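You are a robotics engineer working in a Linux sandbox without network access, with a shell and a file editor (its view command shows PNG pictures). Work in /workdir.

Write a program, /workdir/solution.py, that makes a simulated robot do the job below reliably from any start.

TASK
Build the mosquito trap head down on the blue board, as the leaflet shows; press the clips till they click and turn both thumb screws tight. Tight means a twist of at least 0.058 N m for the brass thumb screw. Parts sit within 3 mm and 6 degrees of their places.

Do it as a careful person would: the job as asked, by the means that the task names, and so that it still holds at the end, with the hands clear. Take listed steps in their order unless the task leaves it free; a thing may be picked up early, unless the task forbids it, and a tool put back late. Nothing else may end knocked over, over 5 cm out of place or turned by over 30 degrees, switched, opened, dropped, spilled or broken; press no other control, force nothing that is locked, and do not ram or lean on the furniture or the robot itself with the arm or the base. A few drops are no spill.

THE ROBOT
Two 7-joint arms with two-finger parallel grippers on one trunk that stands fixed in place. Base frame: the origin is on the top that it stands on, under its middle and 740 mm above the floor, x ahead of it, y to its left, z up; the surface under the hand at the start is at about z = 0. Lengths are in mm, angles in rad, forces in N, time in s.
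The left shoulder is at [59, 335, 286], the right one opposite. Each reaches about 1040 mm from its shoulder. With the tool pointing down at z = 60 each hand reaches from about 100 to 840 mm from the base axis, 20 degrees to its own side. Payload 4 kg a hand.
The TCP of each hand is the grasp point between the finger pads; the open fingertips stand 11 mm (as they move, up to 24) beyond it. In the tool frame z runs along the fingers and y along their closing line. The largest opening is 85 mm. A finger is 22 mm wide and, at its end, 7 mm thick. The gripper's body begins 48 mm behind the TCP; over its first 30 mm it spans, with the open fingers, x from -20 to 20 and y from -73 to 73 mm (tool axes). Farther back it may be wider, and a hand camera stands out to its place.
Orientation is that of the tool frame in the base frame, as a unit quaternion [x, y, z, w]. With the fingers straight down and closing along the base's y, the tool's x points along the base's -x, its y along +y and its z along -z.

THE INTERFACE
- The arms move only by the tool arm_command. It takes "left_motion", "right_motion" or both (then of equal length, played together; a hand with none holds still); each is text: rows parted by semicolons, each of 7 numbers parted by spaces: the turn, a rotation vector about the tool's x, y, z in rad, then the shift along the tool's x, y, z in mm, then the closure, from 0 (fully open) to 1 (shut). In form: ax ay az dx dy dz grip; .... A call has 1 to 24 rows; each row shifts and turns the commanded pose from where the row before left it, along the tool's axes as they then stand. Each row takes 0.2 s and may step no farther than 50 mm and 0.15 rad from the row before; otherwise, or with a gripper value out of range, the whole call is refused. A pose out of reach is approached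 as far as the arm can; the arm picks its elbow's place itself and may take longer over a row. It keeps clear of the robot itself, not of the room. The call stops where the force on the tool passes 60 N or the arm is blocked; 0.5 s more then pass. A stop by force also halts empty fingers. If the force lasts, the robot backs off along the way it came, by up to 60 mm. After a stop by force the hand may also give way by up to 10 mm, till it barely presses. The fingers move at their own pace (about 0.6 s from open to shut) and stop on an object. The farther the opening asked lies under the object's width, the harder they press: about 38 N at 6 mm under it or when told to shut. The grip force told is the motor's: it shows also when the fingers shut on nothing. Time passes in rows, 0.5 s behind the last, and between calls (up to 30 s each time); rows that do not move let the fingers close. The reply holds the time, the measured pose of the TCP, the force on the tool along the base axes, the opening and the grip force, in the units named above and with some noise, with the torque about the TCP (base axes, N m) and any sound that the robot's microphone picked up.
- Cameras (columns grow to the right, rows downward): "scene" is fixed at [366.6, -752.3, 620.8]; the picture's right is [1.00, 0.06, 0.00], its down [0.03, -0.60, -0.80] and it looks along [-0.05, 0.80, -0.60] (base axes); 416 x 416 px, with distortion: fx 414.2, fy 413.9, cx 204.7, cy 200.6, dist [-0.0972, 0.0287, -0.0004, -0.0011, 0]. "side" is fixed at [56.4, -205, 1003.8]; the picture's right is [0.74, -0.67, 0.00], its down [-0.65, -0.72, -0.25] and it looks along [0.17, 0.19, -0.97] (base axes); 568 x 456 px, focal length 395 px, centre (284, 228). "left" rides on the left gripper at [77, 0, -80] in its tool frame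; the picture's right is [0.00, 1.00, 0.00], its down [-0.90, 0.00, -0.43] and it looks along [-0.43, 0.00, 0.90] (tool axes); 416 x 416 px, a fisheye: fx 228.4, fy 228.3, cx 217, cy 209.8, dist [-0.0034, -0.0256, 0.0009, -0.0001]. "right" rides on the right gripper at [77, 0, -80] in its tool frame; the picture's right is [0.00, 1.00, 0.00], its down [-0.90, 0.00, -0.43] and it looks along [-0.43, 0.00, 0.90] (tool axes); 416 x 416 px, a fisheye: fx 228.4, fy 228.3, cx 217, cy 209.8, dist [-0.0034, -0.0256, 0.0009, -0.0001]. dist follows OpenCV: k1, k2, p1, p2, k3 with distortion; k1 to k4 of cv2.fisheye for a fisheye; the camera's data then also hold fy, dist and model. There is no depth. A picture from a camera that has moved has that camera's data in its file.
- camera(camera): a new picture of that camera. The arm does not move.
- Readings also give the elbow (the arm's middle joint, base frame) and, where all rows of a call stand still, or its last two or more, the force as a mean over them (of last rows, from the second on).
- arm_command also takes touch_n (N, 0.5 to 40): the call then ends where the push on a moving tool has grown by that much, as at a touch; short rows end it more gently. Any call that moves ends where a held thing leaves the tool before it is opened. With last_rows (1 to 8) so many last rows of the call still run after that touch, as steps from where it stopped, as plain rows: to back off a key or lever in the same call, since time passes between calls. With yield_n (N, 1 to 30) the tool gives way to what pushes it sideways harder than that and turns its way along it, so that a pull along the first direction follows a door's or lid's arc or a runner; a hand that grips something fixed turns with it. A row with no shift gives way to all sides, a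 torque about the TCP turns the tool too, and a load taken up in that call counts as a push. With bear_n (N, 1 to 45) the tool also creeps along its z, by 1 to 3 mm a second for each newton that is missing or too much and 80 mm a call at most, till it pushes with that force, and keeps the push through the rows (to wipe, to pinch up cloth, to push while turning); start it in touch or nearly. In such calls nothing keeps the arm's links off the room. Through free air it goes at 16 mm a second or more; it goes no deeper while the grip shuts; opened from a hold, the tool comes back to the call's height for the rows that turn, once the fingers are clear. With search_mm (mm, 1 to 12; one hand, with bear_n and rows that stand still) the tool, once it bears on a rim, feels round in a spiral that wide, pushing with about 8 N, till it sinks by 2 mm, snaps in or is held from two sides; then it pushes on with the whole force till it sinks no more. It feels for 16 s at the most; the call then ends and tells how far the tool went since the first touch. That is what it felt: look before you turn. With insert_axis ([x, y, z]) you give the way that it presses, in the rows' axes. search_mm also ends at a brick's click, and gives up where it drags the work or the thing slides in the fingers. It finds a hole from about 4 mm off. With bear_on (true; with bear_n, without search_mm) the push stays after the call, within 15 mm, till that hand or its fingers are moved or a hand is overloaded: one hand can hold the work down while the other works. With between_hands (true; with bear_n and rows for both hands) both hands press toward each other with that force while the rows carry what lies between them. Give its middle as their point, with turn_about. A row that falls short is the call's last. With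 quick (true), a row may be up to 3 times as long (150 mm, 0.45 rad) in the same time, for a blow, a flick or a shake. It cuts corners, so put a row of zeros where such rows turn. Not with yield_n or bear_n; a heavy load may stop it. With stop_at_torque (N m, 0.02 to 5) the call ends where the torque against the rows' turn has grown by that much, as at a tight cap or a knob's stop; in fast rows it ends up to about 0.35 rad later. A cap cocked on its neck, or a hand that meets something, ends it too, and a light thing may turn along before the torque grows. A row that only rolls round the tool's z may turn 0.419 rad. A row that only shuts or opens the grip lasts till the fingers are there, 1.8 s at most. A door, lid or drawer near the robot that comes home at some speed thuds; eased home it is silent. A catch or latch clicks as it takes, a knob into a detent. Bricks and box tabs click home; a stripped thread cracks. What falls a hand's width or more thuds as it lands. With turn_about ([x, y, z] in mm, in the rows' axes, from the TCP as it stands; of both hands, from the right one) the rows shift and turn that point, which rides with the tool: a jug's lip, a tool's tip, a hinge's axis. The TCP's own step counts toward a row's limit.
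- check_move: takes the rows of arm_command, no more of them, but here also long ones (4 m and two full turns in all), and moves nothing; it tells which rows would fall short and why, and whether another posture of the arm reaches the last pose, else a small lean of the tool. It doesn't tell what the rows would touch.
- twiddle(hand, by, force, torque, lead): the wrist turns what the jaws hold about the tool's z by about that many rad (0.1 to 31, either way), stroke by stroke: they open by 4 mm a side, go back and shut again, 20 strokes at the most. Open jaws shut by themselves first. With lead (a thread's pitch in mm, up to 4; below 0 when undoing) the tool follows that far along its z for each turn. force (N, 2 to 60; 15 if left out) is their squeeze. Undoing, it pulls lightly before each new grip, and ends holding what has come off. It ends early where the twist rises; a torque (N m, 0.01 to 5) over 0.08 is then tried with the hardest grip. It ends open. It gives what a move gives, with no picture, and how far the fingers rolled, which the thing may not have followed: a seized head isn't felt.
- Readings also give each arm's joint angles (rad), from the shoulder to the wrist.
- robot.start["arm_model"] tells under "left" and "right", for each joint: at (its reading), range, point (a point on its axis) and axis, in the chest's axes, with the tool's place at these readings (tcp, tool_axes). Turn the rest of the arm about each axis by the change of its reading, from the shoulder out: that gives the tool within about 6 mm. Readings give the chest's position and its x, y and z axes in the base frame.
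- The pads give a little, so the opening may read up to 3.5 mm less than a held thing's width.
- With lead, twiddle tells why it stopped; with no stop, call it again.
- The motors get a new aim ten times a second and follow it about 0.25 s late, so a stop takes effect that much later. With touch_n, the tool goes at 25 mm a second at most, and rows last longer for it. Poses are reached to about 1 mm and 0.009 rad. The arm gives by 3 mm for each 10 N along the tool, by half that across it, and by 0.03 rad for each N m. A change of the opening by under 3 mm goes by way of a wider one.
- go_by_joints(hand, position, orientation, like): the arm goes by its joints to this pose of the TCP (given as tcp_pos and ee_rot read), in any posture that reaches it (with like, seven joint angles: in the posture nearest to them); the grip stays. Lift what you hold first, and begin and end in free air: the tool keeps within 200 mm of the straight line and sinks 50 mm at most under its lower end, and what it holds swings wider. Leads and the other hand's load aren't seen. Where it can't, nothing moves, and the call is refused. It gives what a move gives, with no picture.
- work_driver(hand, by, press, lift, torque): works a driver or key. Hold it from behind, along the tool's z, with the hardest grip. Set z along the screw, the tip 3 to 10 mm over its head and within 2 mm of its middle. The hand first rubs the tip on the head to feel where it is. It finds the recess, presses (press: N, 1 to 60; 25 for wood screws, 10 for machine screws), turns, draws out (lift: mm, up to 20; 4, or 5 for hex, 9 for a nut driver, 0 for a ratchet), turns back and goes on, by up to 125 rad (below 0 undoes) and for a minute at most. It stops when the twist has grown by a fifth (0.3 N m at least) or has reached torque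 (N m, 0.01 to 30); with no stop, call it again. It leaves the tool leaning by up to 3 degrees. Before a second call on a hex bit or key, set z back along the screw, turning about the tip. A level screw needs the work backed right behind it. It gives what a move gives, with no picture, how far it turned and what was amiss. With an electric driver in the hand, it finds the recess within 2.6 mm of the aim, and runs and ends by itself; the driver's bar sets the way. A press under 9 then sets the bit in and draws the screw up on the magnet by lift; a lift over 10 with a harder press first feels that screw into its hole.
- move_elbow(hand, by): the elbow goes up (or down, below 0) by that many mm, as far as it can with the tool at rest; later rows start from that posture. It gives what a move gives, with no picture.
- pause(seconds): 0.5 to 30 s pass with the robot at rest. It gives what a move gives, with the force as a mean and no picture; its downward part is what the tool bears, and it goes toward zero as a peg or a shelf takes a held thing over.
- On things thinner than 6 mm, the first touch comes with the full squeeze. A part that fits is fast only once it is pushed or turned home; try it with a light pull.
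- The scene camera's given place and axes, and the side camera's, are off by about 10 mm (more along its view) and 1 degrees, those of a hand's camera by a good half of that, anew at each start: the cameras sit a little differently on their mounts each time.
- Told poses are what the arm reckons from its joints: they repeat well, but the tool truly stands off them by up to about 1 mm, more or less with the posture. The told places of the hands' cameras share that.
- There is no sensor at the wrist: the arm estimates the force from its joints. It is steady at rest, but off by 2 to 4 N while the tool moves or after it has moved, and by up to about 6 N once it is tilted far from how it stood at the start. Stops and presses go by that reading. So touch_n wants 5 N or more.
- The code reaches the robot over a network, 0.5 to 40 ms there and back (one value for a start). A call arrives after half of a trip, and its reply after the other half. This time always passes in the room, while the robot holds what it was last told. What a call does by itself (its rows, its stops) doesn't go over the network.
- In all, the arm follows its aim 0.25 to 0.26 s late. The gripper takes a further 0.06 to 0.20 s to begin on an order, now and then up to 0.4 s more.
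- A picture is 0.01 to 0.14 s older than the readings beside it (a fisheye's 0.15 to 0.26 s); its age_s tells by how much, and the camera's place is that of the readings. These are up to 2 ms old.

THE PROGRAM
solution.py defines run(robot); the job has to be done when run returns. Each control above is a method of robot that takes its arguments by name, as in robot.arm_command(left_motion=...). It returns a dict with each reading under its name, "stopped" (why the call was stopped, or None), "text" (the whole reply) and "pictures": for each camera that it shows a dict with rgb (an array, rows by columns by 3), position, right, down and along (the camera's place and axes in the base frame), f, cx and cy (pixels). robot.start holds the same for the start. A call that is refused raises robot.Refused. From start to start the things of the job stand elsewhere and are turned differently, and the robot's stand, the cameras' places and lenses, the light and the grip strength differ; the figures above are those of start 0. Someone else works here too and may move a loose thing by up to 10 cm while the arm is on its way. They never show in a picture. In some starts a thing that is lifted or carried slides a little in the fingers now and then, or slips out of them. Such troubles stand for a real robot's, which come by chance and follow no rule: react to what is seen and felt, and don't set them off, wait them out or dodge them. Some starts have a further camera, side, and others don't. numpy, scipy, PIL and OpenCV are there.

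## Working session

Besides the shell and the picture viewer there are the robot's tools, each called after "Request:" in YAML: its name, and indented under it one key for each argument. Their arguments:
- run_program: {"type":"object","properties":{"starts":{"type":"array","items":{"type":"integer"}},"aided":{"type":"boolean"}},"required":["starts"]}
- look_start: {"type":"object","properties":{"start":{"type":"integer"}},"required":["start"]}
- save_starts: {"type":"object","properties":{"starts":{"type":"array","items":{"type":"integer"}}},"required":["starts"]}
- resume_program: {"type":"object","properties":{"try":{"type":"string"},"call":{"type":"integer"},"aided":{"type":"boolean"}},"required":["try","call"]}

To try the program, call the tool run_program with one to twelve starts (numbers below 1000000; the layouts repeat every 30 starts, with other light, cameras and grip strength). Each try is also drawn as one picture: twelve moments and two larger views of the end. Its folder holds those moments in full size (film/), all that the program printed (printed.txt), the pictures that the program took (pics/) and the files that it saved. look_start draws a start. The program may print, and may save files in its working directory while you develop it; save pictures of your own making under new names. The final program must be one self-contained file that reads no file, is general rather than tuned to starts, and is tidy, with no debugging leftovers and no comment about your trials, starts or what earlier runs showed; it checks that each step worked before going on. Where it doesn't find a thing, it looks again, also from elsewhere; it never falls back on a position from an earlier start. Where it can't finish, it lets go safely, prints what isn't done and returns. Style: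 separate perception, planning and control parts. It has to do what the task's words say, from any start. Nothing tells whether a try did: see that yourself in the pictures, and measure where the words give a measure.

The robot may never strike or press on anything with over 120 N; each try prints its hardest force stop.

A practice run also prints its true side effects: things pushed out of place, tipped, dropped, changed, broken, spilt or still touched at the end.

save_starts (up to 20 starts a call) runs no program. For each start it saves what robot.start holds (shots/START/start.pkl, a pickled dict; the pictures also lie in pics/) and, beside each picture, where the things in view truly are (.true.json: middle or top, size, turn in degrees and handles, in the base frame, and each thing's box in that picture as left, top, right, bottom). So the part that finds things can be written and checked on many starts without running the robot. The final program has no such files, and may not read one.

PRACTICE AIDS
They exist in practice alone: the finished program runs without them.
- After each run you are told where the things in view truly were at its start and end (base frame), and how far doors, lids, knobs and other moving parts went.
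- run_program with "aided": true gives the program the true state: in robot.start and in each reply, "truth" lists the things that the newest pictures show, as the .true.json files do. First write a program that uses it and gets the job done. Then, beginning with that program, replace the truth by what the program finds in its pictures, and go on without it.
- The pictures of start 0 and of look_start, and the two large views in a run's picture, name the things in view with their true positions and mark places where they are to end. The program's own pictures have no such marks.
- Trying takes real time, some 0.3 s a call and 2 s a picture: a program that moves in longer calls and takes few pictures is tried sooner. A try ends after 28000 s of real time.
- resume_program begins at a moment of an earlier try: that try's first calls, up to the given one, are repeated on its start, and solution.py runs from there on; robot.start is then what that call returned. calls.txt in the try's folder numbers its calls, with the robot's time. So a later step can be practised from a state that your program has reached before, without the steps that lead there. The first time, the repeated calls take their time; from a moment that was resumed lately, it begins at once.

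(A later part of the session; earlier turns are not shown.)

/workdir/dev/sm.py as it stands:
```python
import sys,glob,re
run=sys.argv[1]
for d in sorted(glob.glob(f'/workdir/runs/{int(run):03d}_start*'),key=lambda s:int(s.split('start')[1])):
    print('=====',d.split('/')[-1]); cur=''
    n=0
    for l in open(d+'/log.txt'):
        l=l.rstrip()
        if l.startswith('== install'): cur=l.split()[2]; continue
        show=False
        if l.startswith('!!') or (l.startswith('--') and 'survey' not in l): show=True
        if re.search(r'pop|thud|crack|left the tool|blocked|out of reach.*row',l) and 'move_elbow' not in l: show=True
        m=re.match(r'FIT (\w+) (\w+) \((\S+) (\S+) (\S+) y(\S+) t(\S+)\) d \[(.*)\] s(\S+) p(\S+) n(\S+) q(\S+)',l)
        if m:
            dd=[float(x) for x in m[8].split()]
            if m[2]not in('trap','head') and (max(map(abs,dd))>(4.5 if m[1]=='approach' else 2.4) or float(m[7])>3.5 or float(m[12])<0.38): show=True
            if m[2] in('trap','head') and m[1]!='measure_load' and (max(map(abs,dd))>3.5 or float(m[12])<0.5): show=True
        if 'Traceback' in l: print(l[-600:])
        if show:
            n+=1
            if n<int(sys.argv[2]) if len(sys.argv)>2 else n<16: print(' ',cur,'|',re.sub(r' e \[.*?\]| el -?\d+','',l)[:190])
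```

Request:
run_program:
  starts: [2,3,4,5,6,7,8,9,10,11,12,13]

```text
start 2: the program ran to its end; ended at 641 s after 429 calls; force stops 0; side effects: none; picture: runs/026_start2/film.png
truly, at the start (base frame, mm): small square fan middle [360.0, 312.0, 20.0], turned -90.0 degrees; funnel cover middle [280.0, -238.0, 42.0], turned -90.0 degrees; lithium cell middle [248.0, 152.0, 21.0], turned -90.0 degrees; round led disc middle [330.0, 169.0, 22.0], turned -90.0 degrees; purple light dome middle [470.0, 42.0, 25.0], turned -90.0 degrees; side post middle [265.0, 232.0, 30.0], turned -90.0 degrees; side post middle [265.0, 277.0, 30.0], turned -90.0 degrees; fan housing middle [445.0, 212.0, 31.0], turned -90.0 degrees; brass thumb screw middle [475.0, -18.0, 31.0], turned -90.0 degrees; brass thumb screw middle [475.0, -68.0, 31.0], turned -90.0 degrees; grey catch cage middle [435.0, -178.0, 41.0], turned -90.0 degrees; studded bottom plate middle [435.0, -321.0, 22.0], turned -90.0 degrees; rubber foot middle [238.0, -333.0, 19.0], turned -90.0 degrees; rubber foot middle [272.0, -369.0, 19.0], turned -90.0 degrees; rubber foot middle [306.0, -333.0, 19.0], turned -90.0 degrees; rubber foot middle [340.0, -369.0, 19.0], turned -90.0 degrees
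truly, at the end (base frame, mm): small square fan middle [301.0, -79.0, 89.0], turned -90.0 degrees; funnel cover middle [301.0, -79.0, 125.0], turned -90.0 degrees; lithium cell middle [300.0, -78.0, 26.0], turned -91.0 degrees; round led disc middle [300.0, -78.0, 46.0], turned -90.0 degrees; purple light dome middle [300.0, -78.0, 52.0], turned -91.0 degrees; side post middle [300.0, -124.0, 59.0], turned -90.0 degrees; side post middle [301.0, -32.0, 59.0], turned -90.0 degrees; fan housing middle [300.0, -78.0, 88.0], turned -90.0 degrees; brass thumb screw middle [341.0, -38.0, 117.0], turned -97.0 degrees; brass thumb screw middle [259.0, -119.0, 117.0], turned -98.0 degrees; grey catch cage middle [301.0, -79.0, 139.0], turned -90.0 degrees; studded bottom plate middle [301.0, -79.0, 173.0], turned -90.0 degrees; rubber foot middle [288.0, -300.0, 19.0], turned -101.0 degrees; rubber foot middle [264.0, -116.0, 178.0], turned -90.0 degrees; rubber foot middle [306.0, -333.0, 19.0], turned -90.0 degrees; rubber foot middle [340.0, -369.0, 19.0], turned -90.0 degrees
foot: the fingers met something on the way down
foot: the fingers met something on the way down
foot: the fingers met something on the way down
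foot: the fingers met something on the way down
foot: the fingers met something on the way down
Not finished (the fingers met something on the way down). Still to fit: foot, foot, foot.

start 3: the program ran to its end; ended at 703 s after 484 calls; force stops 0; side effects: none; picture: runs/026_start3/film.png
truly, at the start (base frame, mm): small square fan middle [360.0, 312.0, 20.0], turned -90.0 degrees; funnel cover middle [280.0, -238.0, 42.0], turned -90.0 degrees; lithium cell middle [248.0, 152.0, 21.0], turned -90.0 degrees; round led disc middle [330.0, 169.0, 22.0], turned -90.0 degrees; purple light dome middle [470.0, 42.0, 25.0], turned -90.0 degrees; side post middle [265.0, 232.0, 30.0], turned -90.0 degrees; side post middle [265.0, 277.0, 30.0], turned -90.0 degrees; fan housing middle [445.0, 212.0, 31.0], turned -90.0 degrees; brass thumb screw middle [475.0, -18.0, 31.0], turned -90.0 degrees; brass thumb screw middle [475.0, -68.0, 31.0], turned -90.0 degrees; grey catch cage middle [435.0, -178.0, 41.0], turned -90.0 degrees; studded bottom plate middle [435.0, -321.0, 22.0], turned -90.0 degrees; rubber foot middle [238.0, -333.0, 19.0], turned -90.0 degrees; rubber foot middle [272.0, -369.0, 19.0], turned -90.0 degrees; rubber foot middle [306.0, -333.0, 19.0], turned -90.0 degrees; rubber foot middle [340.0, -369.0, 19.0], turned -90.0 degrees
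truly, at the end (base frame, mm): small square fan middle [300.0, -79.0, 89.0], turned -91.0 degrees; funnel cover middle [300.0, -79.0, 125.0], turned -91.0 degrees; lithium cell middle [300.0, -78.0, 25.0], turned -90.0 degrees; round led disc middle [300.0, -78.0, 46.0], turned -71.0 degrees; purple light dome middle [300.0, -78.0, 52.0], turned -92.0 degrees; side post middle [299.0, -124.0, 59.0], turned -91.0 degrees; side post middle [301.0, -32.0, 59.0], turned -91.0 degrees; fan housing middle [300.0, -78.0, 88.0], turned -91.0 degrees; brass thumb screw middle [342.0, -38.0, 117.0], turned -95.0 degrees; brass thumb screw middle [258.0, -118.0, 117.0], turned -105.0 degrees; grey catch cage middle [300.0, -79.0, 139.0], turned -91.0 degrees; studded bottom plate middle [300.0, -79.0, 173.0], turned -91.0 degrees; rubber foot middle [263.0, -115.0, 178.0], turned -95.0 degrees; rubber foot middle [264.0, -41.0, 178.0], turned -65.0 degrees; rubber foot middle [337.0, -117.0, 178.0], turned -92.0 degrees; rubber foot middle [338.0, -43.0, 178.0], turned -94.0 degrees
The trap is built.

start 4: the program ran to its end; ended at 718 s after 484 calls; force stops 0; side effects: none; picture: runs/026_start4/film.png
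truly, at the start (base frame, mm): small square fan middle [360.0, 312.0, 20.0], turned -90.0 degrees; funnel cover middle [280.0, -238.0, 42.0], turned -90.0 degrees; lithium cell middle [248.0, 152.0, 21.0], turned -90.0 degrees; round led disc middle [330.0, 169.0, 22.0], turned -90.0 degrees; purple light dome middle [470.0, 42.0, 25.0], turned -90.0 degrees; side post middle [265.0, 232.0, 30.0], turned -90.0 degrees; side post middle [265.0, 277.0, 30.0], turned -90.0 degrees; fan housing middle [445.0, 212.0, 31.0], turned -90.0 degrees; brass thumb screw middle [475.0, -18.0, 31.0], turned -90.0 degrees; brass thumb screw middle [475.0, -68.0, 31.0], turned -90.0 degrees; grey catch cage middle [435.0, -178.0, 41.0], turned -90.0 degrees; studded bottom plate middle [435.0, -321.0, 22.0], turned -90.0 degrees; rubber foot middle [238.0, -333.0, 19.0], turned -90.0 degrees; rubber foot middle [272.0, -369.0, 19.0], turned -90.0 degrees; rubber foot middle [306.0, -333.0, 19.0], turned -90.0 degrees; rubber foot middle [340.0, -369.0, 19.0], turned -90.0 degrees
truly, at the end (base frame, mm): small square fan middle [301.0, -78.0, 89.0], turned -90.0 degrees; funnel cover middle [300.0, -79.0, 125.0], turned -91.0 degrees; lithium cell middle [300.0, -79.0, 26.0], turned -91.0 degrees; round led disc middle [300.0, -79.0, 46.0], turned -90.0 degrees; purple light dome middle [300.0, -79.0, 52.0], turned -119.0 degrees; side post middle [300.0, -125.0, 59.0], turned -89.0 degrees; side post middle [300.0, -33.0, 59.0], turned -90.0 degrees; fan housing middle [300.0, -79.0, 88.0], turned -90.0 degrees; brass thumb screw middle [341.0, -38.0, 117.0], turned -99.0 degrees; brass thumb screw middle [259.0, -119.0, 117.0], turned -102.0 degrees; grey catch cage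 middle [300.0, -79.0, 139.0], turned -90.0 degrees; studded bottom plate middle [300.0, -79.0, 173.0], turned -91.0 degrees; rubber foot middle [262.0, -115.0, 178.0], turned -90.0 degrees; rubber foot middle [337.0, -42.0, 178.0], turned -90.0 degrees; rubber foot middle [263.0, -41.0, 178.0], turned -91.0 degrees; rubber foot middle [336.0, -116.0, 178.0], turned -92.0 degrees
The trap is built.

start 5: the program ran to its end; ended at 256 s after 159 calls; force stops 0; side effects: none; picture: runs/026_start5/film.png
truly, at the start (base frame, mm): small square fan middle [360.0, 312.0, 20.0], turned -90.0 degrees; funnel cover middle [280.0, -238.0, 42.0], turned -90.0 degrees; lithium cell middle [248.0, 152.0, 21.0], turned -90.0 degrees; round led disc middle [330.0, 169.0, 22.0], turned -90.0 degrees; purple light dome middle [470.0, 42.0, 25.0], turned -90.0 degrees; side post middle [265.0, 232.0, 30.0], turned -90.0 degrees; side post middle [265.0, 277.0, 30.0], turned -90.0 degrees; fan housing middle [445.0, 212.0, 31.0], turned -90.0 degrees; brass thumb screw middle [475.0, -18.0, 31.0], turned -90.0 degrees; brass thumb screw middle [475.0, -68.0, 31.0], turned -90.0 degrees; grey catch cage middle [435.0, -178.0, 41.0], turned -90.0 degrees; studded bottom plate middle [435.0, -321.0, 22.0], turned -90.0 degrees; rubber foot middle [238.0, -333.0, 19.0], turned -90.0 degrees; rubber foot middle [272.0, -369.0, 19.0], turned -90.0 degrees; rubber foot middle [306.0, -333.0, 19.0], turned -90.0 degrees; rubber foot middle [340.0, -369.0, 19.0], turned -90.0 degrees
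truly, at the end (base frame, mm): small square fan middle [360.0, 312.0, 20.0], turned -90.0 degrees; funnel cover middle [280.0, -238.0, 42.0], turned -90.0 degrees; lithium cell middle [300.0, -85.0, 32.0], turned -93.0 degrees; round led disc middle [330.0, 169.0, 22.0], turned -90.0 degrees; purple light dome middle [470.0, 42.0, 25.0], turned -90.0 degrees; side post middle [265.0, 232.0, 30.0], turned -90.0 degrees; side post middle [265.0, 277.0, 30.0], turned -90.0 degrees; fan housing middle [445.0, 212.0, 31.0], turned -90.0 degrees; brass thumb screw middle [475.0, -18.0, 31.0], turned -90.0 degrees; brass thumb screw middle [475.0, -68.0, 31.0], turned -90.0 degrees; grey catch cage middle [435.0, -178.0, 41.0], turned -90.0 degrees; studded bottom plate middle [435.0, -321.0, 22.0], turned -90.0 degrees; rubber foot middle [238.0, -333.0, 19.0], turned -90.0 degrees; rubber foot middle [272.0, -369.0, 19.0], turned -90.0 degrees; rubber foot middle [306.0, -333.0, 19.0], turned -90.0 degrees; rubber foot middle [340.0, -369.0, 19.0], turned -90.0 degrees
cell: it does not go into its seat
cell: the cell is nowhere to be seen
cell: the cell is nowhere to be seen
cell: the cell is nowhere to be seen
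cell: the cell is nowhere to be seen
Not finished (the cell is nowhere to be seen). Still to fit: cell, disc, dome, post, post, housing, fan, cover, screw, screw, cage, plate, foot, foot, foot, foot.

start 6: the program ran to its end; ended at 707 s after 478 calls; force stops 0; side effects: none; picture: runs/026_start6/film.png
truly, at the start (base frame, mm): small square fan middle [360.0, 312.0, 20.0], turned -90.0 degrees; funnel cover middle [280.0, -238.0, 42.0], turned -90.0 degrees; lithium cell middle [248.0, 152.0, 21.0], turned -90.0 degrees; round led disc middle [330.0, 169.0, 22.0], turned -90.0 degrees; purple light dome middle [470.0, 42.0, 25.0], turned -90.0 degrees; side post middle [265.0, 232.0, 30.0], turned -90.0 degrees; side post middle [265.0, 277.0, 30.0], turned -90.0 degrees; fan housing middle [445.0, 212.0, 31.0], turned -90.0 degrees; brass thumb screw middle [475.0, -18.0, 31.0], turned -90.0 degrees; brass thumb screw middle [475.0, -68.0, 31.0], turned -90.0 degrees; grey catch cage middle [435.0, -178.0, 41.0], turned -90.0 degrees; studded bottom plate middle [435.0, -321.0, 22.0], turned -90.0 degrees; rubber foot middle [238.0, -333.0, 19.0], turned -90.0 degrees; rubber foot middle [272.0, -369.0, 19.0], turned -90.0 degrees; rubber foot middle [306.0, -333.0, 19.0], turned -90.0 degrees; rubber foot middle [340.0, -369.0, 19.0], turned -90.0 degrees
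truly, at the end (base frame, mm): small square fan middle [300.0, -79.0, 89.0], turned -91.0 degrees; funnel cover middle [301.0, -78.0, 125.0], turned -91.0 degrees; lithium cell middle [300.0, -78.0, 26.0], turned -90.0 degrees; round led disc middle [300.0, -78.0, 46.0], turned -83.0 degrees; purple light dome middle [300.0, -78.0, 52.0], turned -91.0 degrees; side post middle [300.0, -124.0, 59.0], turned -91.0 degrees; side post middle [301.0, -32.0, 59.0], turned -91.0 degrees; fan housing middle [300.0, -78.0, 88.0], turned -91.0 degrees; brass thumb screw middle [342.0, -37.0, 117.0], turned -99.0 degrees; brass thumb screw middle [259.0, -119.0, 117.0], turned -108.0 degrees; grey catch cage middle [301.0, -78.0, 139.0], turned -91.0 degrees; studded bottom plate middle [301.0, -78.0, 173.0], turned -90.0 degrees; rubber foot middle [264.0, -115.0, 178.0], turned -91.0 degrees; rubber foot middle [264.0, -41.0, 178.0], turned -91.0 degrees; rubber foot middle [338.0, -115.0, 178.0], turned -90.0 degrees; rubber foot middle [338.0, -41.0, 178.0], turned -90.0 degrees
The trap is built.

start 7: the program ran to its end; ended at 714 s after 487 calls; force stops 0; side effects: none; picture: runs/026_start7/film.png
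truly, at the start (base frame, mm): small square fan middle [360.0, 312.0, 20.0], turned -90.0 degrees; funnel cover middle [280.0, -238.0, 42.0], turned -90.0 degrees; lithium cell middle [248.0, 152.0, 21.0], turned -90.0 degrees; round led disc middle [330.0, 169.0, 22.0], turned -90.0 degrees; purple light dome middle [470.0, 42.0, 25.0], turned -90.0 degrees; side post middle [265.0, 232.0, 30.0], turned -90.0 degrees; side post middle [265.0, 277.0, 30.0], turned -90.0 degrees; fan housing middle [445.0, 212.0, 31.0], turned -90.0 degrees; brass thumb screw middle [475.0, -18.0, 31.0], turned -90.0 degrees; brass thumb screw middle [475.0, -68.0, 31.0], turned -90.0 degrees; grey catch cage middle [435.0, -178.0, 41.0], turned -90.0 degrees; studded bottom plate middle [435.0, -321.0, 22.0], turned -90.0 degrees; rubber foot middle [238.0, -333.0, 19.0], turned -90.0 degrees; rubber foot middle [272.0, -369.0, 19.0], turned -90.0 degrees; rubber foot middle [306.0, -333.0, 19.0], turned -90.0 degrees; rubber foot middle [340.0, -369.0, 19.0], turned -90.0 degrees
truly, at the end (base frame, mm): small square fan middle [300.0, -79.0, 89.0], turned -91.0 degrees; funnel cover middle [299.0, -79.0, 125.0], turned -91.0 degrees; lithium cell middle [300.0, -78.0, 25.0], turned -90.0 degrees; round led disc middle [300.0, -78.0, 46.0], turned -91.0 degrees; purple light dome middle [300.0, -78.0, 52.0], turned -91.0 degrees; side post middle [300.0, -124.0, 59.0], turned -90.0 degrees; side post middle [300.0, -32.0, 59.0], turned -91.0 degrees; fan housing middle [300.0, -78.0, 88.0], turned -91.0 degrees; brass thumb screw middle [341.0, -38.0, 117.0], turned -99.0 degrees; brass thumb screw middle [258.0, -119.0, 117.0], turned -99.0 degrees; grey catch cage middle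 [299.0, -79.0, 139.0], turned -90.0 degrees; studded bottom plate middle [299.0, -79.0, 173.0], turned -91.0 degrees; rubber foot middle [262.0, -115.0, 178.0], turned -90.0 degrees; rubber foot middle [263.0, -41.0, 178.0], turned -88.0 degrees; rubber foot middle [337.0, -42.0, 178.0], turned -106.0 degrees; rubber foot middle [336.0, -116.0, 178.0], turned -91.0 degrees
foot: it is not between the fingers
The trap is built.

start 8: the program ran to its end; ended at 721 s after 494 calls; force stops 0; side effects: none; picture: runs/026_start8/film.png
truly, at the start (base frame, mm): small square fan middle [360.0, 312.0, 20.0], turned -90.0 degrees; funnel cover middle [280.0, -238.0, 42.0], turned -90.0 degrees; lithium cell middle [248.0, 152.0, 21.0], turned -90.0 degrees; round led disc middle [330.0, 169.0, 22.0], turned -90.0 degrees; purple light dome middle [470.0, 42.0, 25.0], turned -90.0 degrees; side post middle [265.0, 232.0, 30.0], turned -90.0 degrees; side post middle [265.0, 277.0, 30.0], turned -90.0 degrees; fan housing middle [445.0, 212.0, 31.0], turned -90.0 degrees; brass thumb screw middle [475.0, -18.0, 31.0], turned -90.0 degrees; brass thumb screw middle [475.0, -68.0, 31.0], turned -90.0 degrees; grey catch cage middle [435.0, -178.0, 41.0], turned -90.0 degrees; studded bottom plate middle [435.0, -321.0, 22.0], turned -90.0 degrees; rubber foot middle [238.0, -333.0, 19.0], turned -90.0 degrees; rubber foot middle [272.0, -369.0, 19.0], turned -90.0 degrees; rubber foot middle [306.0, -333.0, 19.0], turned -90.0 degrees; rubber foot middle [340.0, -369.0, 19.0], turned -90.0 degrees
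truly, at the end (base frame, mm): small square fan middle [300.0, -78.0, 89.0], turned -90.0 degrees; funnel cover middle [300.0, -78.0, 125.0], turned -89.0 degrees; lithium cell middle [300.0, -77.0, 26.0], turned -90.0 degrees; round led disc middle [300.0, -77.0, 46.0], turned -90.0 degrees; purple light dome middle [300.0, -77.0, 52.0], turned -120.0 degrees; side post middle [300.0, -123.0, 59.0], turned -89.0 degrees; side post middle [300.0, -31.0, 59.0], turned -89.0 degrees; fan housing middle [300.0, -77.0, 88.0], turned -90.0 degrees; brass thumb screw middle [341.0, -36.0, 117.0], turned -102.0 degrees; grey catch cage middle [300.0, -78.0, 139.0], turned -90.0 degrees; studded bottom plate middle [300.0, -78.0, 173.0], turned -90.0 degrees; rubber foot middle [263.0, -115.0, 178.0], turned -88.0 degrees; rubber foot middle [336.0, -40.0, 178.0], turned -106.0 degrees; rubber foot middle [262.0, -41.0, 178.0], turned -94.0 degrees; rubber foot middle [337.0, -114.0, 178.0], turned -109.0 degrees; lamp head middle [300.0, -77.0, 32.0], turned -90.0 degrees
The trap is built.

start 9: the program ran to its end; ended at 720 s after 501 calls; force stops 0; side effects: none; picture: runs/026_start9/film.png
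truly, at the start (base frame, mm): small square fan middle [360.0, 312.0, 20.0], turned -90.0 degrees; funnel cover middle [280.0, -238.0, 42.0], turned -90.0 degrees; lithium cell middle [248.0, 152.0, 21.0], turned -90.0 degrees; round led disc middle [330.0, 169.0, 22.0], turned -90.0 degrees; purple light dome middle [470.0, 42.0, 25.0], turned -90.0 degrees; side post middle [265.0, 232.0, 30.0], turned -90.0 degrees; side post middle [265.0, 277.0, 30.0], turned -90.0 degrees; fan housing middle [445.0, 212.0, 31.0], turned -90.0 degrees; brass thumb screw middle [475.0, -18.0, 31.0], turned -90.0 degrees; brass thumb screw middle [475.0, -68.0, 31.0], turned -90.0 degrees; grey catch cage middle [435.0, -178.0, 41.0], turned -90.0 degrees; studded bottom plate middle [435.0, -321.0, 22.0], turned -90.0 degrees; rubber foot middle [238.0, -333.0, 19.0], turned -90.0 degrees; rubber foot middle [272.0, -369.0, 19.0], turned -90.0 degrees; rubber foot middle [306.0, -333.0, 19.0], turned -90.0 degrees; rubber foot middle [340.0, -369.0, 19.0], turned -90.0 degrees
truly, at the end (base frame, mm): small square fan middle [301.0, -79.0, 89.0], turned -90.0 degrees; funnel cover middle [300.0, -78.0, 125.0], turned -90.0 degrees; round led disc middle [300.0, -78.0, 46.0], turned -98.0 degrees; purple light dome middle [300.0, -78.0, 52.0], turned -90.0 degrees; side post middle [301.0, -124.0, 59.0], turned -91.0 degrees; fan housing middle [300.0, -78.0, 88.0], turned -90.0 degrees; brass thumb screw middle [341.0, -37.0, 117.0], turned -97.0 degrees; brass thumb screw middle [260.0, -119.0, 117.0], turned -107.0 degrees; grey catch cage middle [300.0, -78.0, 139.0], turned -90.0 degrees; studded bottom plate middle [300.0, -78.0, 173.0], turned -90.0 degrees; rubber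 foot middle [263.0, -115.0, 178.0], turned -128.0 degrees; rubber foot middle [263.0, -41.0, 178.0], turned -88.0 degrees; rubber foot middle [337.0, -115.0, 178.0], turned -98.0 degrees; rubber foot middle [337.0, -41.0, 178.0], turned -89.0 degrees; lamp head middle [300.0, -78.0, 32.0], turned -90.0 degrees; blue work board middle [360.0, -3.0, 13.0], turned -90.0 degrees
fan: it slipped out of the fingers
fan: it slipped out of the fingers
The trap is built.

start 10: the program ran to its end; ended at 711 s after 475 calls; force stops 0; side effects: none; picture: runs/026_start10/film.png
truly, at the start (base frame, mm): small square fan middle [360.0, 312.0, 20.0], turned -90.0 degrees; funnel cover middle [280.0, -238.0, 42.0], turned -90.0 degrees; lithium cell middle [248.0, 152.0, 21.0], turned -90.0 degrees; round led disc middle [330.0, 169.0, 22.0], turned -90.0 degrees; purple light dome middle [470.0, 42.0, 25.0], turned -90.0 degrees; side post middle [265.0, 232.0, 30.0], turned -90.0 degrees; side post middle [265.0, 277.0, 30.0], turned -90.0 degrees; fan housing middle [445.0, 212.0, 31.0], turned -90.0 degrees; brass thumb screw middle [475.0, -18.0, 31.0], turned -90.0 degrees; brass thumb screw middle [475.0, -68.0, 31.0], turned -90.0 degrees; grey catch cage middle [435.0, -178.0, 41.0], turned -90.0 degrees; studded bottom plate middle [435.0, -321.0, 22.0], turned -90.0 degrees; rubber foot middle [238.0, -333.0, 19.0], turned -90.0 degrees; rubber foot middle [272.0, -369.0, 19.0], turned -90.0 degrees; rubber foot middle [306.0, -333.0, 19.0], turned -90.0 degrees; rubber foot middle [340.0, -369.0, 19.0], turned -90.0 degrees
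truly, at the end (base frame, mm): small square fan middle [300.0, -78.0, 89.0], turned -90.0 degrees; funnel cover middle [300.0, -79.0, 125.0], turned -90.0 degrees; lithium cell middle [300.0, -78.0, 26.0], turned -89.0 degrees; round led disc middle [300.0, -78.0, 46.0], turned -90.0 degrees; purple light dome middle [300.0, -78.0, 52.0], turned -90.0 degrees; side post middle [300.0, -124.0, 59.0], turned -90.0 degrees; side post middle [300.0, -32.0, 59.0], turned -90.0 degrees; fan housing middle [300.0, -78.0, 88.0], turned -90.0 degrees; brass thumb screw middle [341.0, -37.0, 117.0], turned -105.0 degrees; brass thumb screw middle [259.0, -120.0, 117.0], turned -109.0 degrees; grey catch cage middle [300.0, -79.0, 139.0], turned -90.0 degrees; studded bottom plate middle [300.0, -79.0, 173.0], turned -89.0 degrees; rubber foot middle [264.0, -117.0, 178.0], turned -87.0 degrees; rubber foot middle [263.0, -43.0, 178.0], turned -94.0 degrees; rubber foot middle [338.0, -115.0, 178.0], turned -89.0 degrees; rubber foot middle [337.0, -41.0, 178.0], turned -90.0 degrees
The trap is built.

start 11: the program ran to its end; ended at 697 s after 472 calls; force stops 0; side effects: none; picture: runs/026_start11/film.png
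truly, at the start (base frame, mm): small square fan middle [360.0, 312.0, 20.0], turned -90.0 degrees; funnel cover middle [280.0, -238.0, 42.0], turned -90.0 degrees; lithium cell middle [248.0, 152.0, 21.0], turned -90.0 degrees; round led disc middle [330.0, 169.0, 22.0], turned -90.0 degrees; purple light dome middle [470.0, 42.0, 25.0], turned -90.0 degrees; side post middle [265.0, 232.0, 30.0], turned -90.0 degrees; side post middle [265.0, 277.0, 30.0], turned -90.0 degrees; fan housing middle [445.0, 212.0, 31.0], turned -90.0 degrees; brass thumb screw middle [475.0, -18.0, 31.0], turned -90.0 degrees; brass thumb screw middle [475.0, -68.0, 31.0], turned -90.0 degrees; grey catch cage middle [435.0, -178.0, 41.0], turned -90.0 degrees; studded bottom plate middle [435.0, -321.0, 22.0], turned -90.0 degrees; rubber foot middle [238.0, -333.0, 19.0], turned -90.0 degrees; rubber foot middle [272.0, -369.0, 19.0], turned -90.0 degrees; rubber foot middle [306.0, -333.0, 19.0], turned -90.0 degrees; rubber foot middle [340.0, -369.0, 19.0], turned -90.0 degrees
truly, at the end (base frame, mm): small square fan middle [301.0, -79.0, 89.0], turned -91.0 degrees; funnel cover middle [301.0, -79.0, 125.0], turned -90.0 degrees; lithium cell middle [300.0, -78.0, 26.0], turned -90.0 degrees; round led disc middle [300.0, -78.0, 46.0], turned -90.0 degrees; purple light dome middle [300.0, -78.0, 52.0], turned -91.0 degrees; side post middle [300.0, -124.0, 59.0], turned -91.0 degrees; fan housing middle [300.0, -78.0, 88.0], turned -91.0 degrees; brass thumb screw middle [342.0, -38.0, 117.0], turned -98.0 degrees; brass thumb screw middle [259.0, -119.0, 117.0], turned -103.0 degrees; grey catch cage middle [301.0, -79.0, 139.0], turned -90.0 degrees; studded bottom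 plate middle [301.0, -79.0, 173.0], turned -91.0 degrees; rubber foot middle [263.0, -115.0, 178.0], turned -88.0 degrees; rubber foot middle [264.0, -41.0, 178.0], turned -90.0 degrees; rubber foot middle [337.0, -116.0, 178.0], turned -91.0 degrees; rubber foot middle [338.0, -42.0, 178.0], turned -89.0 degrees; lamp head middle [300.0, -78.0, 32.0], turned -91.0 degrees
The trap is built.

start 12: the program ran to its end; ended at 708 s after 481 calls; force stops 0; side effects: none; picture: runs/026_start12/film.png
truly, at the start (base frame, mm): small square fan middle [360.0, 312.0, 20.0], turned -90.0 degrees; funnel cover middle [280.0, -238.0, 42.0], turned -90.0 degrees; lithium cell middle [248.0, 152.0, 21.0], turned -90.0 degrees; round led disc middle [330.0, 169.0, 22.0], turned -90.0 degrees; purple light dome middle [470.0, 42.0, 25.0], turned -90.0 degrees; side post middle [265.0, 232.0, 30.0], turned -90.0 degrees; side post middle [265.0, 277.0, 30.0], turned -90.0 degrees; fan housing middle [445.0, 212.0, 31.0], turned -90.0 degrees; brass thumb screw middle [475.0, -18.0, 31.0], turned -90.0 degrees; brass thumb screw middle [475.0, -68.0, 31.0], turned -90.0 degrees; grey catch cage middle [435.0, -178.0, 41.0], turned -90.0 degrees; studded bottom plate middle [435.0, -321.0, 22.0], turned -90.0 degrees; rubber foot middle [238.0, -333.0, 19.0], turned -90.0 degrees; rubber foot middle [272.0, -369.0, 19.0], turned -90.0 degrees; rubber foot middle [306.0, -333.0, 19.0], turned -90.0 degrees; rubber foot middle [340.0, -369.0, 19.0], turned -90.0 degrees
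truly, at the end (base frame, mm): small square fan middle [301.0, -79.0, 89.0], turned -91.0 degrees; funnel cover middle [300.0, -78.0, 125.0], turned -91.0 degrees; lithium cell middle [300.0, -78.0, 26.0], turned -90.0 degrees; round led disc middle [300.0, -78.0, 46.0], turned -91.0 degrees; purple light dome middle [300.0, -78.0, 52.0], turned -93.0 degrees; side post middle [300.0, -124.0, 59.0], turned -91.0 degrees; side post middle [301.0, -32.0, 59.0], turned -90.0 degrees; fan housing middle [300.0, -78.0, 88.0], turned -91.0 degrees; brass thumb screw middle [342.0, -38.0, 117.0], turned -98.0 degrees; brass thumb screw middle [259.0, -119.0, 117.0], turned -104.0 degrees; grey catch cage middle [300.0, -78.0, 139.0], turned -91.0 degrees; studded bottom plate middle [300.0, -78.0, 173.0], turned -91.0 degrees; rubber foot middle [263.0, -115.0, 178.0], turned -91.0 degrees; rubber foot middle [264.0, -41.0, 178.0], turned -92.0 degrees; rubber foot middle [337.0, -116.0, 178.0], turned -92.0 degrees; rubber foot middle [338.0, -42.0, 178.0], turned -88.0 degrees
The trap is built.

start 13: the program ran to its end; ended at 729 s after 493 calls; force stops 0; side effects: none; picture: runs/026_start13/film.png
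truly, at the start (base frame, mm): small square fan middle [360.0, 312.0, 20.0], turned -90.0 degrees; funnel cover middle [280.0, -238.0, 42.0], turned -90.0 degrees; lithium cell middle [248.0, 152.0, 21.0], turned -90.0 degrees; round led disc middle [330.0, 169.0, 22.0], turned -90.0 degrees; purple light dome middle [470.0, 42.0, 25.0], turned -90.0 degrees; side post middle [265.0, 232.0, 30.0], turned -90.0 degrees; side post middle [265.0, 277.0, 30.0], turned -90.0 degrees; fan housing middle [445.0, 212.0, 31.0], turned -90.0 degrees; brass thumb screw middle [475.0, -18.0, 31.0], turned -90.0 degrees; brass thumb screw middle [475.0, -68.0, 31.0], turned -90.0 degrees; grey catch cage middle [435.0, -178.0, 41.0], turned -90.0 degrees; studded bottom plate middle [435.0, -321.0, 22.0], turned -90.0 degrees; rubber foot middle [238.0, -333.0, 19.0], turned -90.0 degrees; rubber foot middle [272.0, -369.0, 19.0], turned -90.0 degrees; rubber foot middle [306.0, -333.0, 19.0], turned -90.0 degrees; rubber foot middle [340.0, -369.0, 19.0], turned -90.0 degrees
truly, at the end (base frame, mm): small square fan middle [300.0, -78.0, 89.0], turned -92.0 degrees; funnel cover middle [300.0, -78.0, 125.0], turned -91.0 degrees; lithium cell middle [300.0, -78.0, 25.0], turned -91.0 degrees; round led disc middle [300.0, -78.0, 46.0], turned -92.0 degrees; purple light dome middle [300.0, -78.0, 52.0], turned -91.0 degrees; side post middle [299.0, -124.0, 59.0], turned -90.0 degrees; side post middle [301.0, -32.0, 59.0], turned -90.0 degrees; fan housing middle [300.0, -78.0, 88.0], turned -91.0 degrees; brass thumb screw middle [342.0, -38.0, 117.0], turned -101.0 degrees; grey catch cage middle [300.0, -78.0, 139.0], turned -91.0 degrees; studded bottom plate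 middle [300.0, -78.0, 173.0], turned -91.0 degrees; rubber foot middle [263.0, -114.0, 178.0], turned -94.0 degrees; rubber foot middle [338.0, -41.0, 178.0], turned -78.0 degrees; rubber foot middle [264.0, -40.0, 178.0], turned -91.0 degrees; rubber foot middle [337.0, -115.0, 178.0], turned -93.0 degrees; lamp head middle [300.0, -78.0, 32.0], turned -91.0 degrees
The trap is built.
```

```bash
cd /workdir; python dev/sm.py 26
```

```text
===== 026_start2
  foot | FIT approach foot (235.4 -330.1 12.2 y0.0 t0.0) d [-0.7 3.3 -0. ] s0.04 p0.00 n38 q0.01
  foot | -- pick_out (277.9 -307.2 12.1 y0.0 t0.0)
  foot | FIT approach foot (287.5 -300.5 12.2 y-0.0 t0.1) d [9.5 6.7 0.1] s0.76 p1.00 n39 q0.76
  foot | !! install the fingers met something on the way down
  foot | !! install the fingers met something on the way down
  foot | !! install the fingers met something on the way down
  foot | !! install the fingers met something on the way down
  foot | !! install the fingers met something on the way down
===== 026_start3
  cell | FIT pick cell (248.4 152.6 11.4 y1.2 t0.0) d [ 0. 0.4 -0.2] s0.37 p0.89 n73 q0.37
  disc | FIT approach disc (328.1 169.9 11.3 y0.1 t0.0) d [-1.7 0.9 -0.1] s0.05 p0.00 n118 q0.01
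  disc | -- pick_out (299.2 104.6 10.3 y0.1 t0.0)
  disc | FIT approach disc (297.4 100.5 10.3 y0.2 t0.1) d [-1.8 -4.1 -0.1] s0.10 p0.33 n122 q0.06
  disc | -- pick_out (289.2 83.0 11.1 y0.1 t0.0)
===== 026_start4
  screw | FIT approach screw (475.4 -18.6 13.9 y0.1 t0.1) d [ 6.8 -11.9 -0.2] s0.60 p0.89 n46 q0.60
  screw | FIT pick screw (475.8 -68.0 14.0 y0.1 t0.1) d [ 0.4 0.3 -0.1] s0.34 p0.98 n57 q0.34
  cage | FIT approach cage (435.3 -157.1 11.8 y0.8 t0.3) d [-0.9 22. 0. ] s0.25 p0.47 n239 q0.18
  cage | -- pick_out (455.9 -156.6 11.7 y1.0 t0.0)
  foot | -- pick_out None
  foot | -- pick_out (271.1 -369.0 12.7 y-0.0 t0.0)
  foot | -- hunt (271.1 -369.0 12.7 y-0.0 t0.0)
===== 026_start5
  cell | !! install it does not go into its seat
  cell | -- pick_out None
  cell | -- pick_out None
  cell | -- pick_out None
  cell | -- pick_out None
  cell | -- pick_out None
  cell | -- pick_out None
  cell | -- pick_out None
  cell | -- pick_out None
  cell | -- pick_out None
  cell | !! hunt the cell is nowhere to be seen
  cell | !! install the cell is nowhere to be seen
  cell | -- pick_out None
  cell | -- pick_out None
  cell | -- pick_out None
===== 026_start6
===== 026_start7
  foot | FIT pick foot (306.7 -332.7 11.8 y0.1 t0.0) d [0.5 0.5 0. ] s0.04 p0.06 n43 q0.01
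  foot | !! install it is not between the fingers
  foot | FIT approach foot (307.4 -329.2 11.8 y0.1 t0.0) d [1.2 4. 0. ] s0.06 p0.00 n38 q0.02
  foot | -- pick_out (384.5 -297.6 12.2 y0.0 t0.0)
===== 026_start8
  screw | FIT approach screw (475.1 -18.3 14.3 y0.2 t0.1) d [ 7.2 -11.3 -0.2] s0.55 p0.90 n47 q0.55
  foot | -- pick_out None
  foot | -- pick_out None
  foot | -- pick_out None
  foot | -- pick_out None
  foot | -- pick_out (272.8 -369.0 11.9 y0.0 t0.0)
  foot | -- hunt (272.8 -369.0 11.9 y0.0 t0.0)
===== 026_start9
  cell | FIT pick cell (248.5 152.8 11.5 y-0.7 t0.0) d [ 0.2 0.8 -0.1] s0.37 p0.89 n82 q0.37
  fan | #206 247.9 l travel (334.4 138.5 99.6 | -0 -0 -0) F [ 0.4 0.4 -0.7] w 40.5 ['stopped in row 10 (left hand): the held thing left the tool; the commanded pose is now the measured one']
  fan | !! install it slipped out of the fingers
  fan | -- pick_out (349.9 246.4 10.4 y89.1 t0.0)
  fan | -- hunt (349.9 246.4 10.4 y89.1 t0.0)
  fan | #221 264.0 l travel (330.0 111.4 99.3 | -1 -0 0) F [ 0.1 0. -0.9] w 40.5 ['stopped in row 9 (left hand): the held thing left the tool; the commanded pose is now the measured one']
  fan | !! install it slipped out of the fingers
  fan | -- pick_out (346.2 213.6 9.7 y-1.1 t0.0)
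  fan | -- hunt (346.2 213.6 9.7 y-1.1 t0.0)
  screw | FIT pick screw (476.3 -68.6 14.1 y0.2 t0.0) d [ 0.7 -0.2 -0. ] s0.36 p0.96 n57 q0.36
===== 026_start10
===== 026_start11
===== 026_start12
  fan | FIT approach fan (360.2 312.8 11.0 y89.1 t0.0) d [ 0. 0.4 -0.1] s0.02 p0.00 n191 q0.01
  fan | -- pick_out (385.7 237.7 10.4 y93.8 t0.0)
===== 026_start13
  foot | -- pick_out None
  foot | -- pick_out None
  foot | -- pick_out None
  foot | -- pick_out None
  foot | -- pick_out (273.5 -370.0 11.9 y0.0 t0.0)
  foot | -- hunt (273.5 -370.0 11.9 y0.0 t0.0)
```

```bash
cd /workdir; sed -n 22,62p runs/026_start5/log.txt | cut -c1-200; echo; grep -n "install fan" runs/026_start9/log.txt | head -3; awk '/== install fan/{f=1} f' runs/026_start9/log.txt | head -64 | cut -c1-150
```

```text
== install cell cpu 29
#21 43.7 r travel (411.8 -303.5 261.0 | -0 -0 0) e [-0.2 0.5 1. ] F [0.4 0.7 0.5] w 85.0 el -373
#22 44.8 l look_at_trap (416.3 221.3 220.1 | 0 -0 0) e [-0.1 -0.1 -0. ] F [-0.2 -0.6 1.2] w 70.6 el 354
#23 48.5 l travel (299.7 -77.2 121.8 | 0 -0 0) e [0. 0.4 1.1] F [-0.4 0.1 1.4] w 70.6 el 169
#24 LOOK look_at_trap
FIT measure_trap head (300.2 -77.9 11.8 y-180.0 t0.1) d [ 0.6 -0.3 -0.9] s0.75 p1.00 n290 q0.75
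#26 49.8 l approach (299.7 -77.5 120.8 | 0 -0 0) e [ 0. -0. -0.4] F [-0.5 -0.1 1.3] w 34.3 el 169
#27 53.3 l travel (248.6 149.9 88.3 | 91 -10 -0) e [-0.1 0.2 -0.1] F [-0.9 0.9 0.9] w 34.3 el 212
#28 LOOK approach
FIT approach cell (248.5 152.1 11.2 y-1.9 t0.5) d [-0.2 0.3 -0.8] s0.50 p0.91 n69 q0.50
#29 54.3 l pick (248.5 149.8 76.0 | 88 -10 -0) e [ 0.1 -0.2 0.3] F [0.3 1.3 0.3] w 34.3 el 201
#30 56.4 l pick (248.8 149.9 43.2 | 88 -10 -0) e [ 0.4 -0.1 0.5] F [-0.2 0.5 1.2] w 34.3 el 167
#31 LOOK pick
FIT pick cell (248.5 153.0 11.2 y0.6 t0.0) d [ 0. 0.8 -0.1] s0.44 p0.88 n77 q0.44
#32 57.6 l pick (248.9 149.8 43.2 | 88 -10 -0) e [ 0.4 -0.1 0.3] F [-0.1 1. 2.4] w 17.6 el 167
#33 58.7 l pick (248.3 149.8 63.2 | 88 -10 -0) e [-0.4 -0.1 0.2] F [-0.7 -1.2 1.5] w 17.6 el 187
#34 62.0 l travel (299.0 -81.5 72.3 | 90 -10 0) e [-1.2 -0.5 -0.7] F [-0.1 0.1 0.8] w 17.6 el 76
#35 LOOK measure_load
FIT measure_load cell (299.0 -77.9 39.6 y-0.3 t0.1) d [ 0. 0.3 -0.7] s0.59 p0.75 n50 q0.59
FIT measure_load head (300.0 -77.5 11.5 y-0.0 t0.2) d [-0.3 0.4 -0.5] s0.70 p1.00 n184 q0.70
#36 63.2 l set_down (298.8 -81.4 63.1 | 90 -10 0) e [-1.1 -0.3 -0.6] F [0.7 0.2 0.1] w 17.6 el 72
#37 64.8 l set_down (299.1 -81.3 59.2 | 90 -10 0) e [-0.8 -0.2 5.5] F [0.4 0.6 0.6] w 17.6 el 69 ['stopped in row 5 (left']
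#38 66.3 l set_down (299.9 -81.1 73.9 | 90 -10 0) e [-0. 0. 0.2] F [0.1 0.2 0.6] w 17.6 el 77
#39 LOOK measure_load
FIT measure_load cell (299.9 -77.1 40.8 y0.2 t0.1) d [ 0. 0.3 -0.4] s0.61 p0.77 n51 q0.61
FIT measure_load head (299.9 -77.9 11.5 y-0.1 t0.3) d [-0.1 -0.4 -0.5] s0.71 p1.00 n192 q0.71
#40 67.6 l set_down (299.9 -81.8 64.1 | 90 -10 -0) e [0. 0.1 0. ] F [-0.2 1.6 0.5] w 17.6 el 72
#41 69.3 l set_down (300.3 -82.5 60.4 | 90 -10 0) e [ 0.4 -0.6 6.3] F [-0.8 1.7 0.5] w 17.6 el 71 ['stopped in row 6 (left']
#42 70.8 l set_down (299.7 -81.6 73.5 | 90 -10 0) e [-0.2 0.3 -0.6] F [-1.2 1.8 2. ] w 17.6 el 77
#43 LOOK measure_load
FIT measure_load cell (299.7 -77.3 40.2 y-0.2 t0.1) d [-0. 0.2 -0.2] s0.62 p0.77 n50 q0.62
FIT measure_load head (299.8 -77.9 11.5 y-0.0 t0.3) d [-0. 0. -0.5] s0.70 p1.00 n195 q0.70
#44 72.0 l set_down (299.9 -81.7 63.5 | 90 -10 0) e [ 0.1 0.5 -0.8] F [-0.9 2. 0.7] w 17.6 el 72
#45 73.6 l set_down (300.3 -82.0 59.7 | 90 -10 0) e [0.5 0.2 5.4] F [-1.5 1.5 2.8] w 17.6 el 71 ['stopped in row 6 (left']
#46 75.2 l set_down (299.3 -82.4 74.8 | 90 -10 0) e [-0.5 -0.2 0.5] F [-0.9 -1.2 0.2] w 17.6 el 77
!! install it does not go into its seat
#47 76.1 l let_go (299.2 -82.4 74.7 | 90 -11 -0) e [-0.4 -0.1 0.2] F [-0.2 0.1 0.3] w 27.7 el 76
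#48 77.2 l let_go (299.1 -82.6 115.1 | 90 -10 -0) e [-0.3 -0.3 0.5] F [-0.8 0.7 0.6] w 27.7 el 94
== install cell cpu 29
#49 81.5 l travel (410.6 295.6 260.7 | 0 0 0) e [-1.4 -0.4 0.7] F [-0.6 2.3 0.6] w 27.7 el 341
#50 84.6 r travel (299.1 -82.4 202.2 | -0 -0 0) e [0. 0.2 0.2] F [ 1.7 -2.9 2.1] w 85.0 el -315

235:== install fan cpu 32
250:== install fan cpu 32
270:== install fan cpu 33
== install fan cpu 32
#198 235.8 l approach (300.3 -78.8 175.9 | -0 0 0) e [-0.3 0.4 -0.2] F [ 1.7 -0.1 0.9] w 66.3 el 176
#199 240.2 l travel (360.6 311.6 81.8 | -0 0 0) e [-0.4 0.1 0.3] F [0. 0.3 1.9] w 66.3 el 373
#200 LOOK approach
FIT approach fan (361.4 311.6 10.5 y-0.2 t0.3) d [ 0.4 0. -0.2] s0.50 p0.95 n197 q0.50
#201 241.2 l pick (361.0 310.7 69.9 | -0 0 0) e [-0.4 -0.9 0.6] F [ 0.6 -0.4 1.2] w 66.3 el 371
#202 243.2 l pick (361.0 310.7 36.8 | -0 0 0) e [-0.4 -0.9 0.5] F [ 0.6 1.1 -1.1] w 66.3 el 361
#203 LOOK pick
FIT pick fan (361.7 311.9 10.8 y-0.1 t0.2) d [0.3 0.3 0.3] s0.47 p0.99 n198 q0.47
#204 244.4 l pick (361.2 311.5 37.1 | -0 -0 -0) e [-0. 0.3 0.6] F [0.3 0.4 0.2] w 50.0 el 365
#205 245.6 l pick (361.6 311.3 57.0 | -0 -0 -0) e [ 0.4 -0. 0.3] F [ 0. 0. -1.5] w 50.0 el 372
#206 247.9 l travel (334.4 138.5 99.6 | -0 -0 -0) e [ 34.3 217.6 -42.7] F [ 0.4 0.4 -0.7] w 40.5 el 281 ['stopped in row 10 (left hand): the held thin
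!! install it slipped out of the fingers
#207 249.0 l let_go (334.5 138.9 99.5 | -0 -0 -0) e [ 0.1 0.4 -0.1] F [ 0.8 0. -0.3] w 50.4 el 282
#208 250.2 l let_go (334.3 138.9 140.3 | -0 -0 -0) e [-0.1 0.2 0.7] F [ 0.8 -0.9 -0.1] w 50.4 el 301
== install fan cpu 32
#209 251.2 l hunt (334.2 139.6 139.7 | -0 -0 -0) e [-0.2 0.9 0.1] F [1.7 0.1 0.7] w 85.1 el 301
#210 252.8 l travel (334.5 139.3 202.0 | 0 0 0) e [0.2 0.4 0. ] F [0.1 0.4 0.1] w 85.1 el 318
#211 LOOK hunt
-- pick_out (349.9 246.4 10.4 y89.1 t0.0)
-- hunt (349.9 246.4 10.4 y89.1 t0.0)
#213 254.3 l approach (334.5 139.4 201.8 | 0 0 0) e [ 0.1 0.3 -0.2] F [0. 0.5 0.1] w 66.3 el 318
#214 256.4 l travel (350.2 245.9 81.3 | -1 -0 -0) e [ 0.3 -0.5 0.1] F [-1.1 0.8 0.2] w 66.3 el 330
#215 LOOK approach
FIT approach fan (350.2 246.6 10.2 y89.3 t0.2) d [ 0.3 0.3 -0.2] s0.52 p0.97 n192 q0.52
#216 257.4 l pick (350.2 246.8 69.6 | -1 -0 -0) e [-0. 0.2 0.6] F [ 1.3 -0.4 1. ] w 66.3 el 325
#217 259.5 l pick (350.6 246.7 36.3 | -1 -0 -0) e [0.4 0.1 0.3] F [-0.3 -0.6 0.1] w 66.3 el 309
#218 LOOK pick
FIT pick fan (350.4 246.9 10.5 y89.3 t0.3) d [0.2 0.3 0.3] s0.43 p0.95 n195 q0.43
#219 260.7 l pick (350.7 246.8 36.6 | -1 -0 -0) e [0.3 0.2 0.5] F [0. 0.4 0.6] w 50.0 el 309
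#220 261.8 l pick (350.6 246.6 56.5 | -1 -0 -0) e [ 0.1 -0.1 0.2] F [ 0.8 0.3 -1.2] w 50.0 el 320
#221 264.0 l travel (330.0 111.4 99.3 | -1 -0 0) e [ 28.9 190.5 -42.7] F [ 0.1 0. -0.9] w 40.5 el 259 ['stopped in row 9 (left hand): the held thing l
!! install it slipped out of the fingers
#222 264.9 l let_go (329.9 111.9 98.9 | -1 -0 0) e [-0.1 0.5 -0.4] F [ 0.4 -0.6 0.1] w 50.4 el 259
#223 266.0 l let_go (330.1 112.2 138.6 | -1 -0 0) e [ 0.1 0.6 -0.5] F [2.2 1.4 0.1] w 50.4 el 279
== install fan cpu 33
#224 267.1 l hunt (329.9 111.8 138.7 | -1 -0 0) e [-0.1 0.2 -0.4] F [1.5 0.9 0.5] w 85.1 el 279
#225 268.6 l travel (331.0 112.0 201.3 | 0 0 0) e [ 0.9 -0.2 -0.7] F [ 0.9 -0.9 -1.2] w 85.1 el 300
#226 LOOK hunt
-- pick_out (346.2 213.6 9.7 y-1.1 t0.0)
-- hunt (346.2 213.6 9.7 y-1.1 t0.0)
#228 269.9 l approach (330.9 112.0 201.4 | 0 -0 0) e [ 0.4 -0.1 -0.3] F [ 0.5 -0.2 -1.6] w 66.3 el 300
#229 272.1 l travel (345.9 213.9 80.7 | -1 -0 -0) e [-0.3 0.3 0.2] F [-0.1 -0.3 -0.6] w 66.3 el 306
#230 LOOK approach
FIT approach fan (345.9 214.1 10.1 y-0.8 t0.4) d [-0.3 0.4 0.4] s0.52 p0.96 n192 q0.52
#231 272.9 l pick (345.4 214.0 69.2 | -1 0 0) e [-0.5 -0.1 0.3] F [-0.4 0.1 0.9] w 66.3 el 298
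#232 275.0 l pick (345.8 214.2 35.4 | -1 0 0) e [-0.1 0.1 -0.5] F [ 0. 1.1 -0.6] w 66.3 el 279
#233 LOOK pick
FIT pick fan (346.1 214.4 10.5 y-0.9 t0.2) d [0.3 0.3 0.4] s0.43 p0.94 n198 q0.43
#234 276.2 l pick (345.9 214.1 35.7 | -1 0 0) e [ 0.1 -0. 0. ] F [0.7 0.3 0.1] w 50.0 el 279
#235 277.3 l pick (345.5 214.3 55.8 | -1 0 0) e [-0.4 0.2 0.1] F [0.9 0.3 0. ] w 50.0 el 293
#236 281.4 l travel (301.1 -79.0 141.7 | -0 -0 0) e [0.6 0.1 0.6] F [0.9 0.2 0.4] w 50.0 el 161
#237 LOOK measure_load
FIT measure_load fan (301.5 -78.9 116.7 y-0.1 t1.0) d [ 0. 0.1 -0.1] s0.55 p0.96 n181 q0.55
FIT measure_load trap (300.4 -78.8 11.8 y-0.5 t0.2) d [-0.4 0.3 -0.2] s0.78 p0.75 n261 q0.78
#238 283.1 l set_down (300.9 -79.5 119.3 | -1 1 -0) e [ 0.4 -0.6 0.6] F [1.2 1.1 0.1] w 50.0 el 152
#239 285.0 l set_down (300.8 -79.0 109.7 | -1 1 -0) e [ 0.3 -0.1 1. ] F [ 0.2 -0.5 -0.7] w 50.0 el 149
#240 285.9 l set_down (300.8 -79.0 109.6 | -1 1 -0) e [ 0.3 -0.1 0.9] F [ 0.1 -0.3 -0.6] w 57.6 el 148
#241 286.8 l look_at_trap (300.8 -79.0 109.6 | -1 1 -0) e [ 0.2 -0.1 0.5] F [ 0.2 -0.5 -0.9] w 69.5 el 148
#242 288.3 l travel (300.6 -78.9 176.2 | -0 -0 0) e [ 0.2 -0.1 0.2] F [ 0.2 -0.5 0.2] w 69.5 el 173
#243 LOOK look_at_trap
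FIT confirm fan (301.4 -79.2 79.4 y-1.4 t0.4) d [ 1. -0.4 -1.8] s0.68 p0.62 n143 q0.59
FIT confirm trap (300.8 -78.8 11.4 y-0.7 t0.0) d [ 0.4 -0. -0.6] s0.71 p0.73 n488 q0.69
== install cover cpu 34
```

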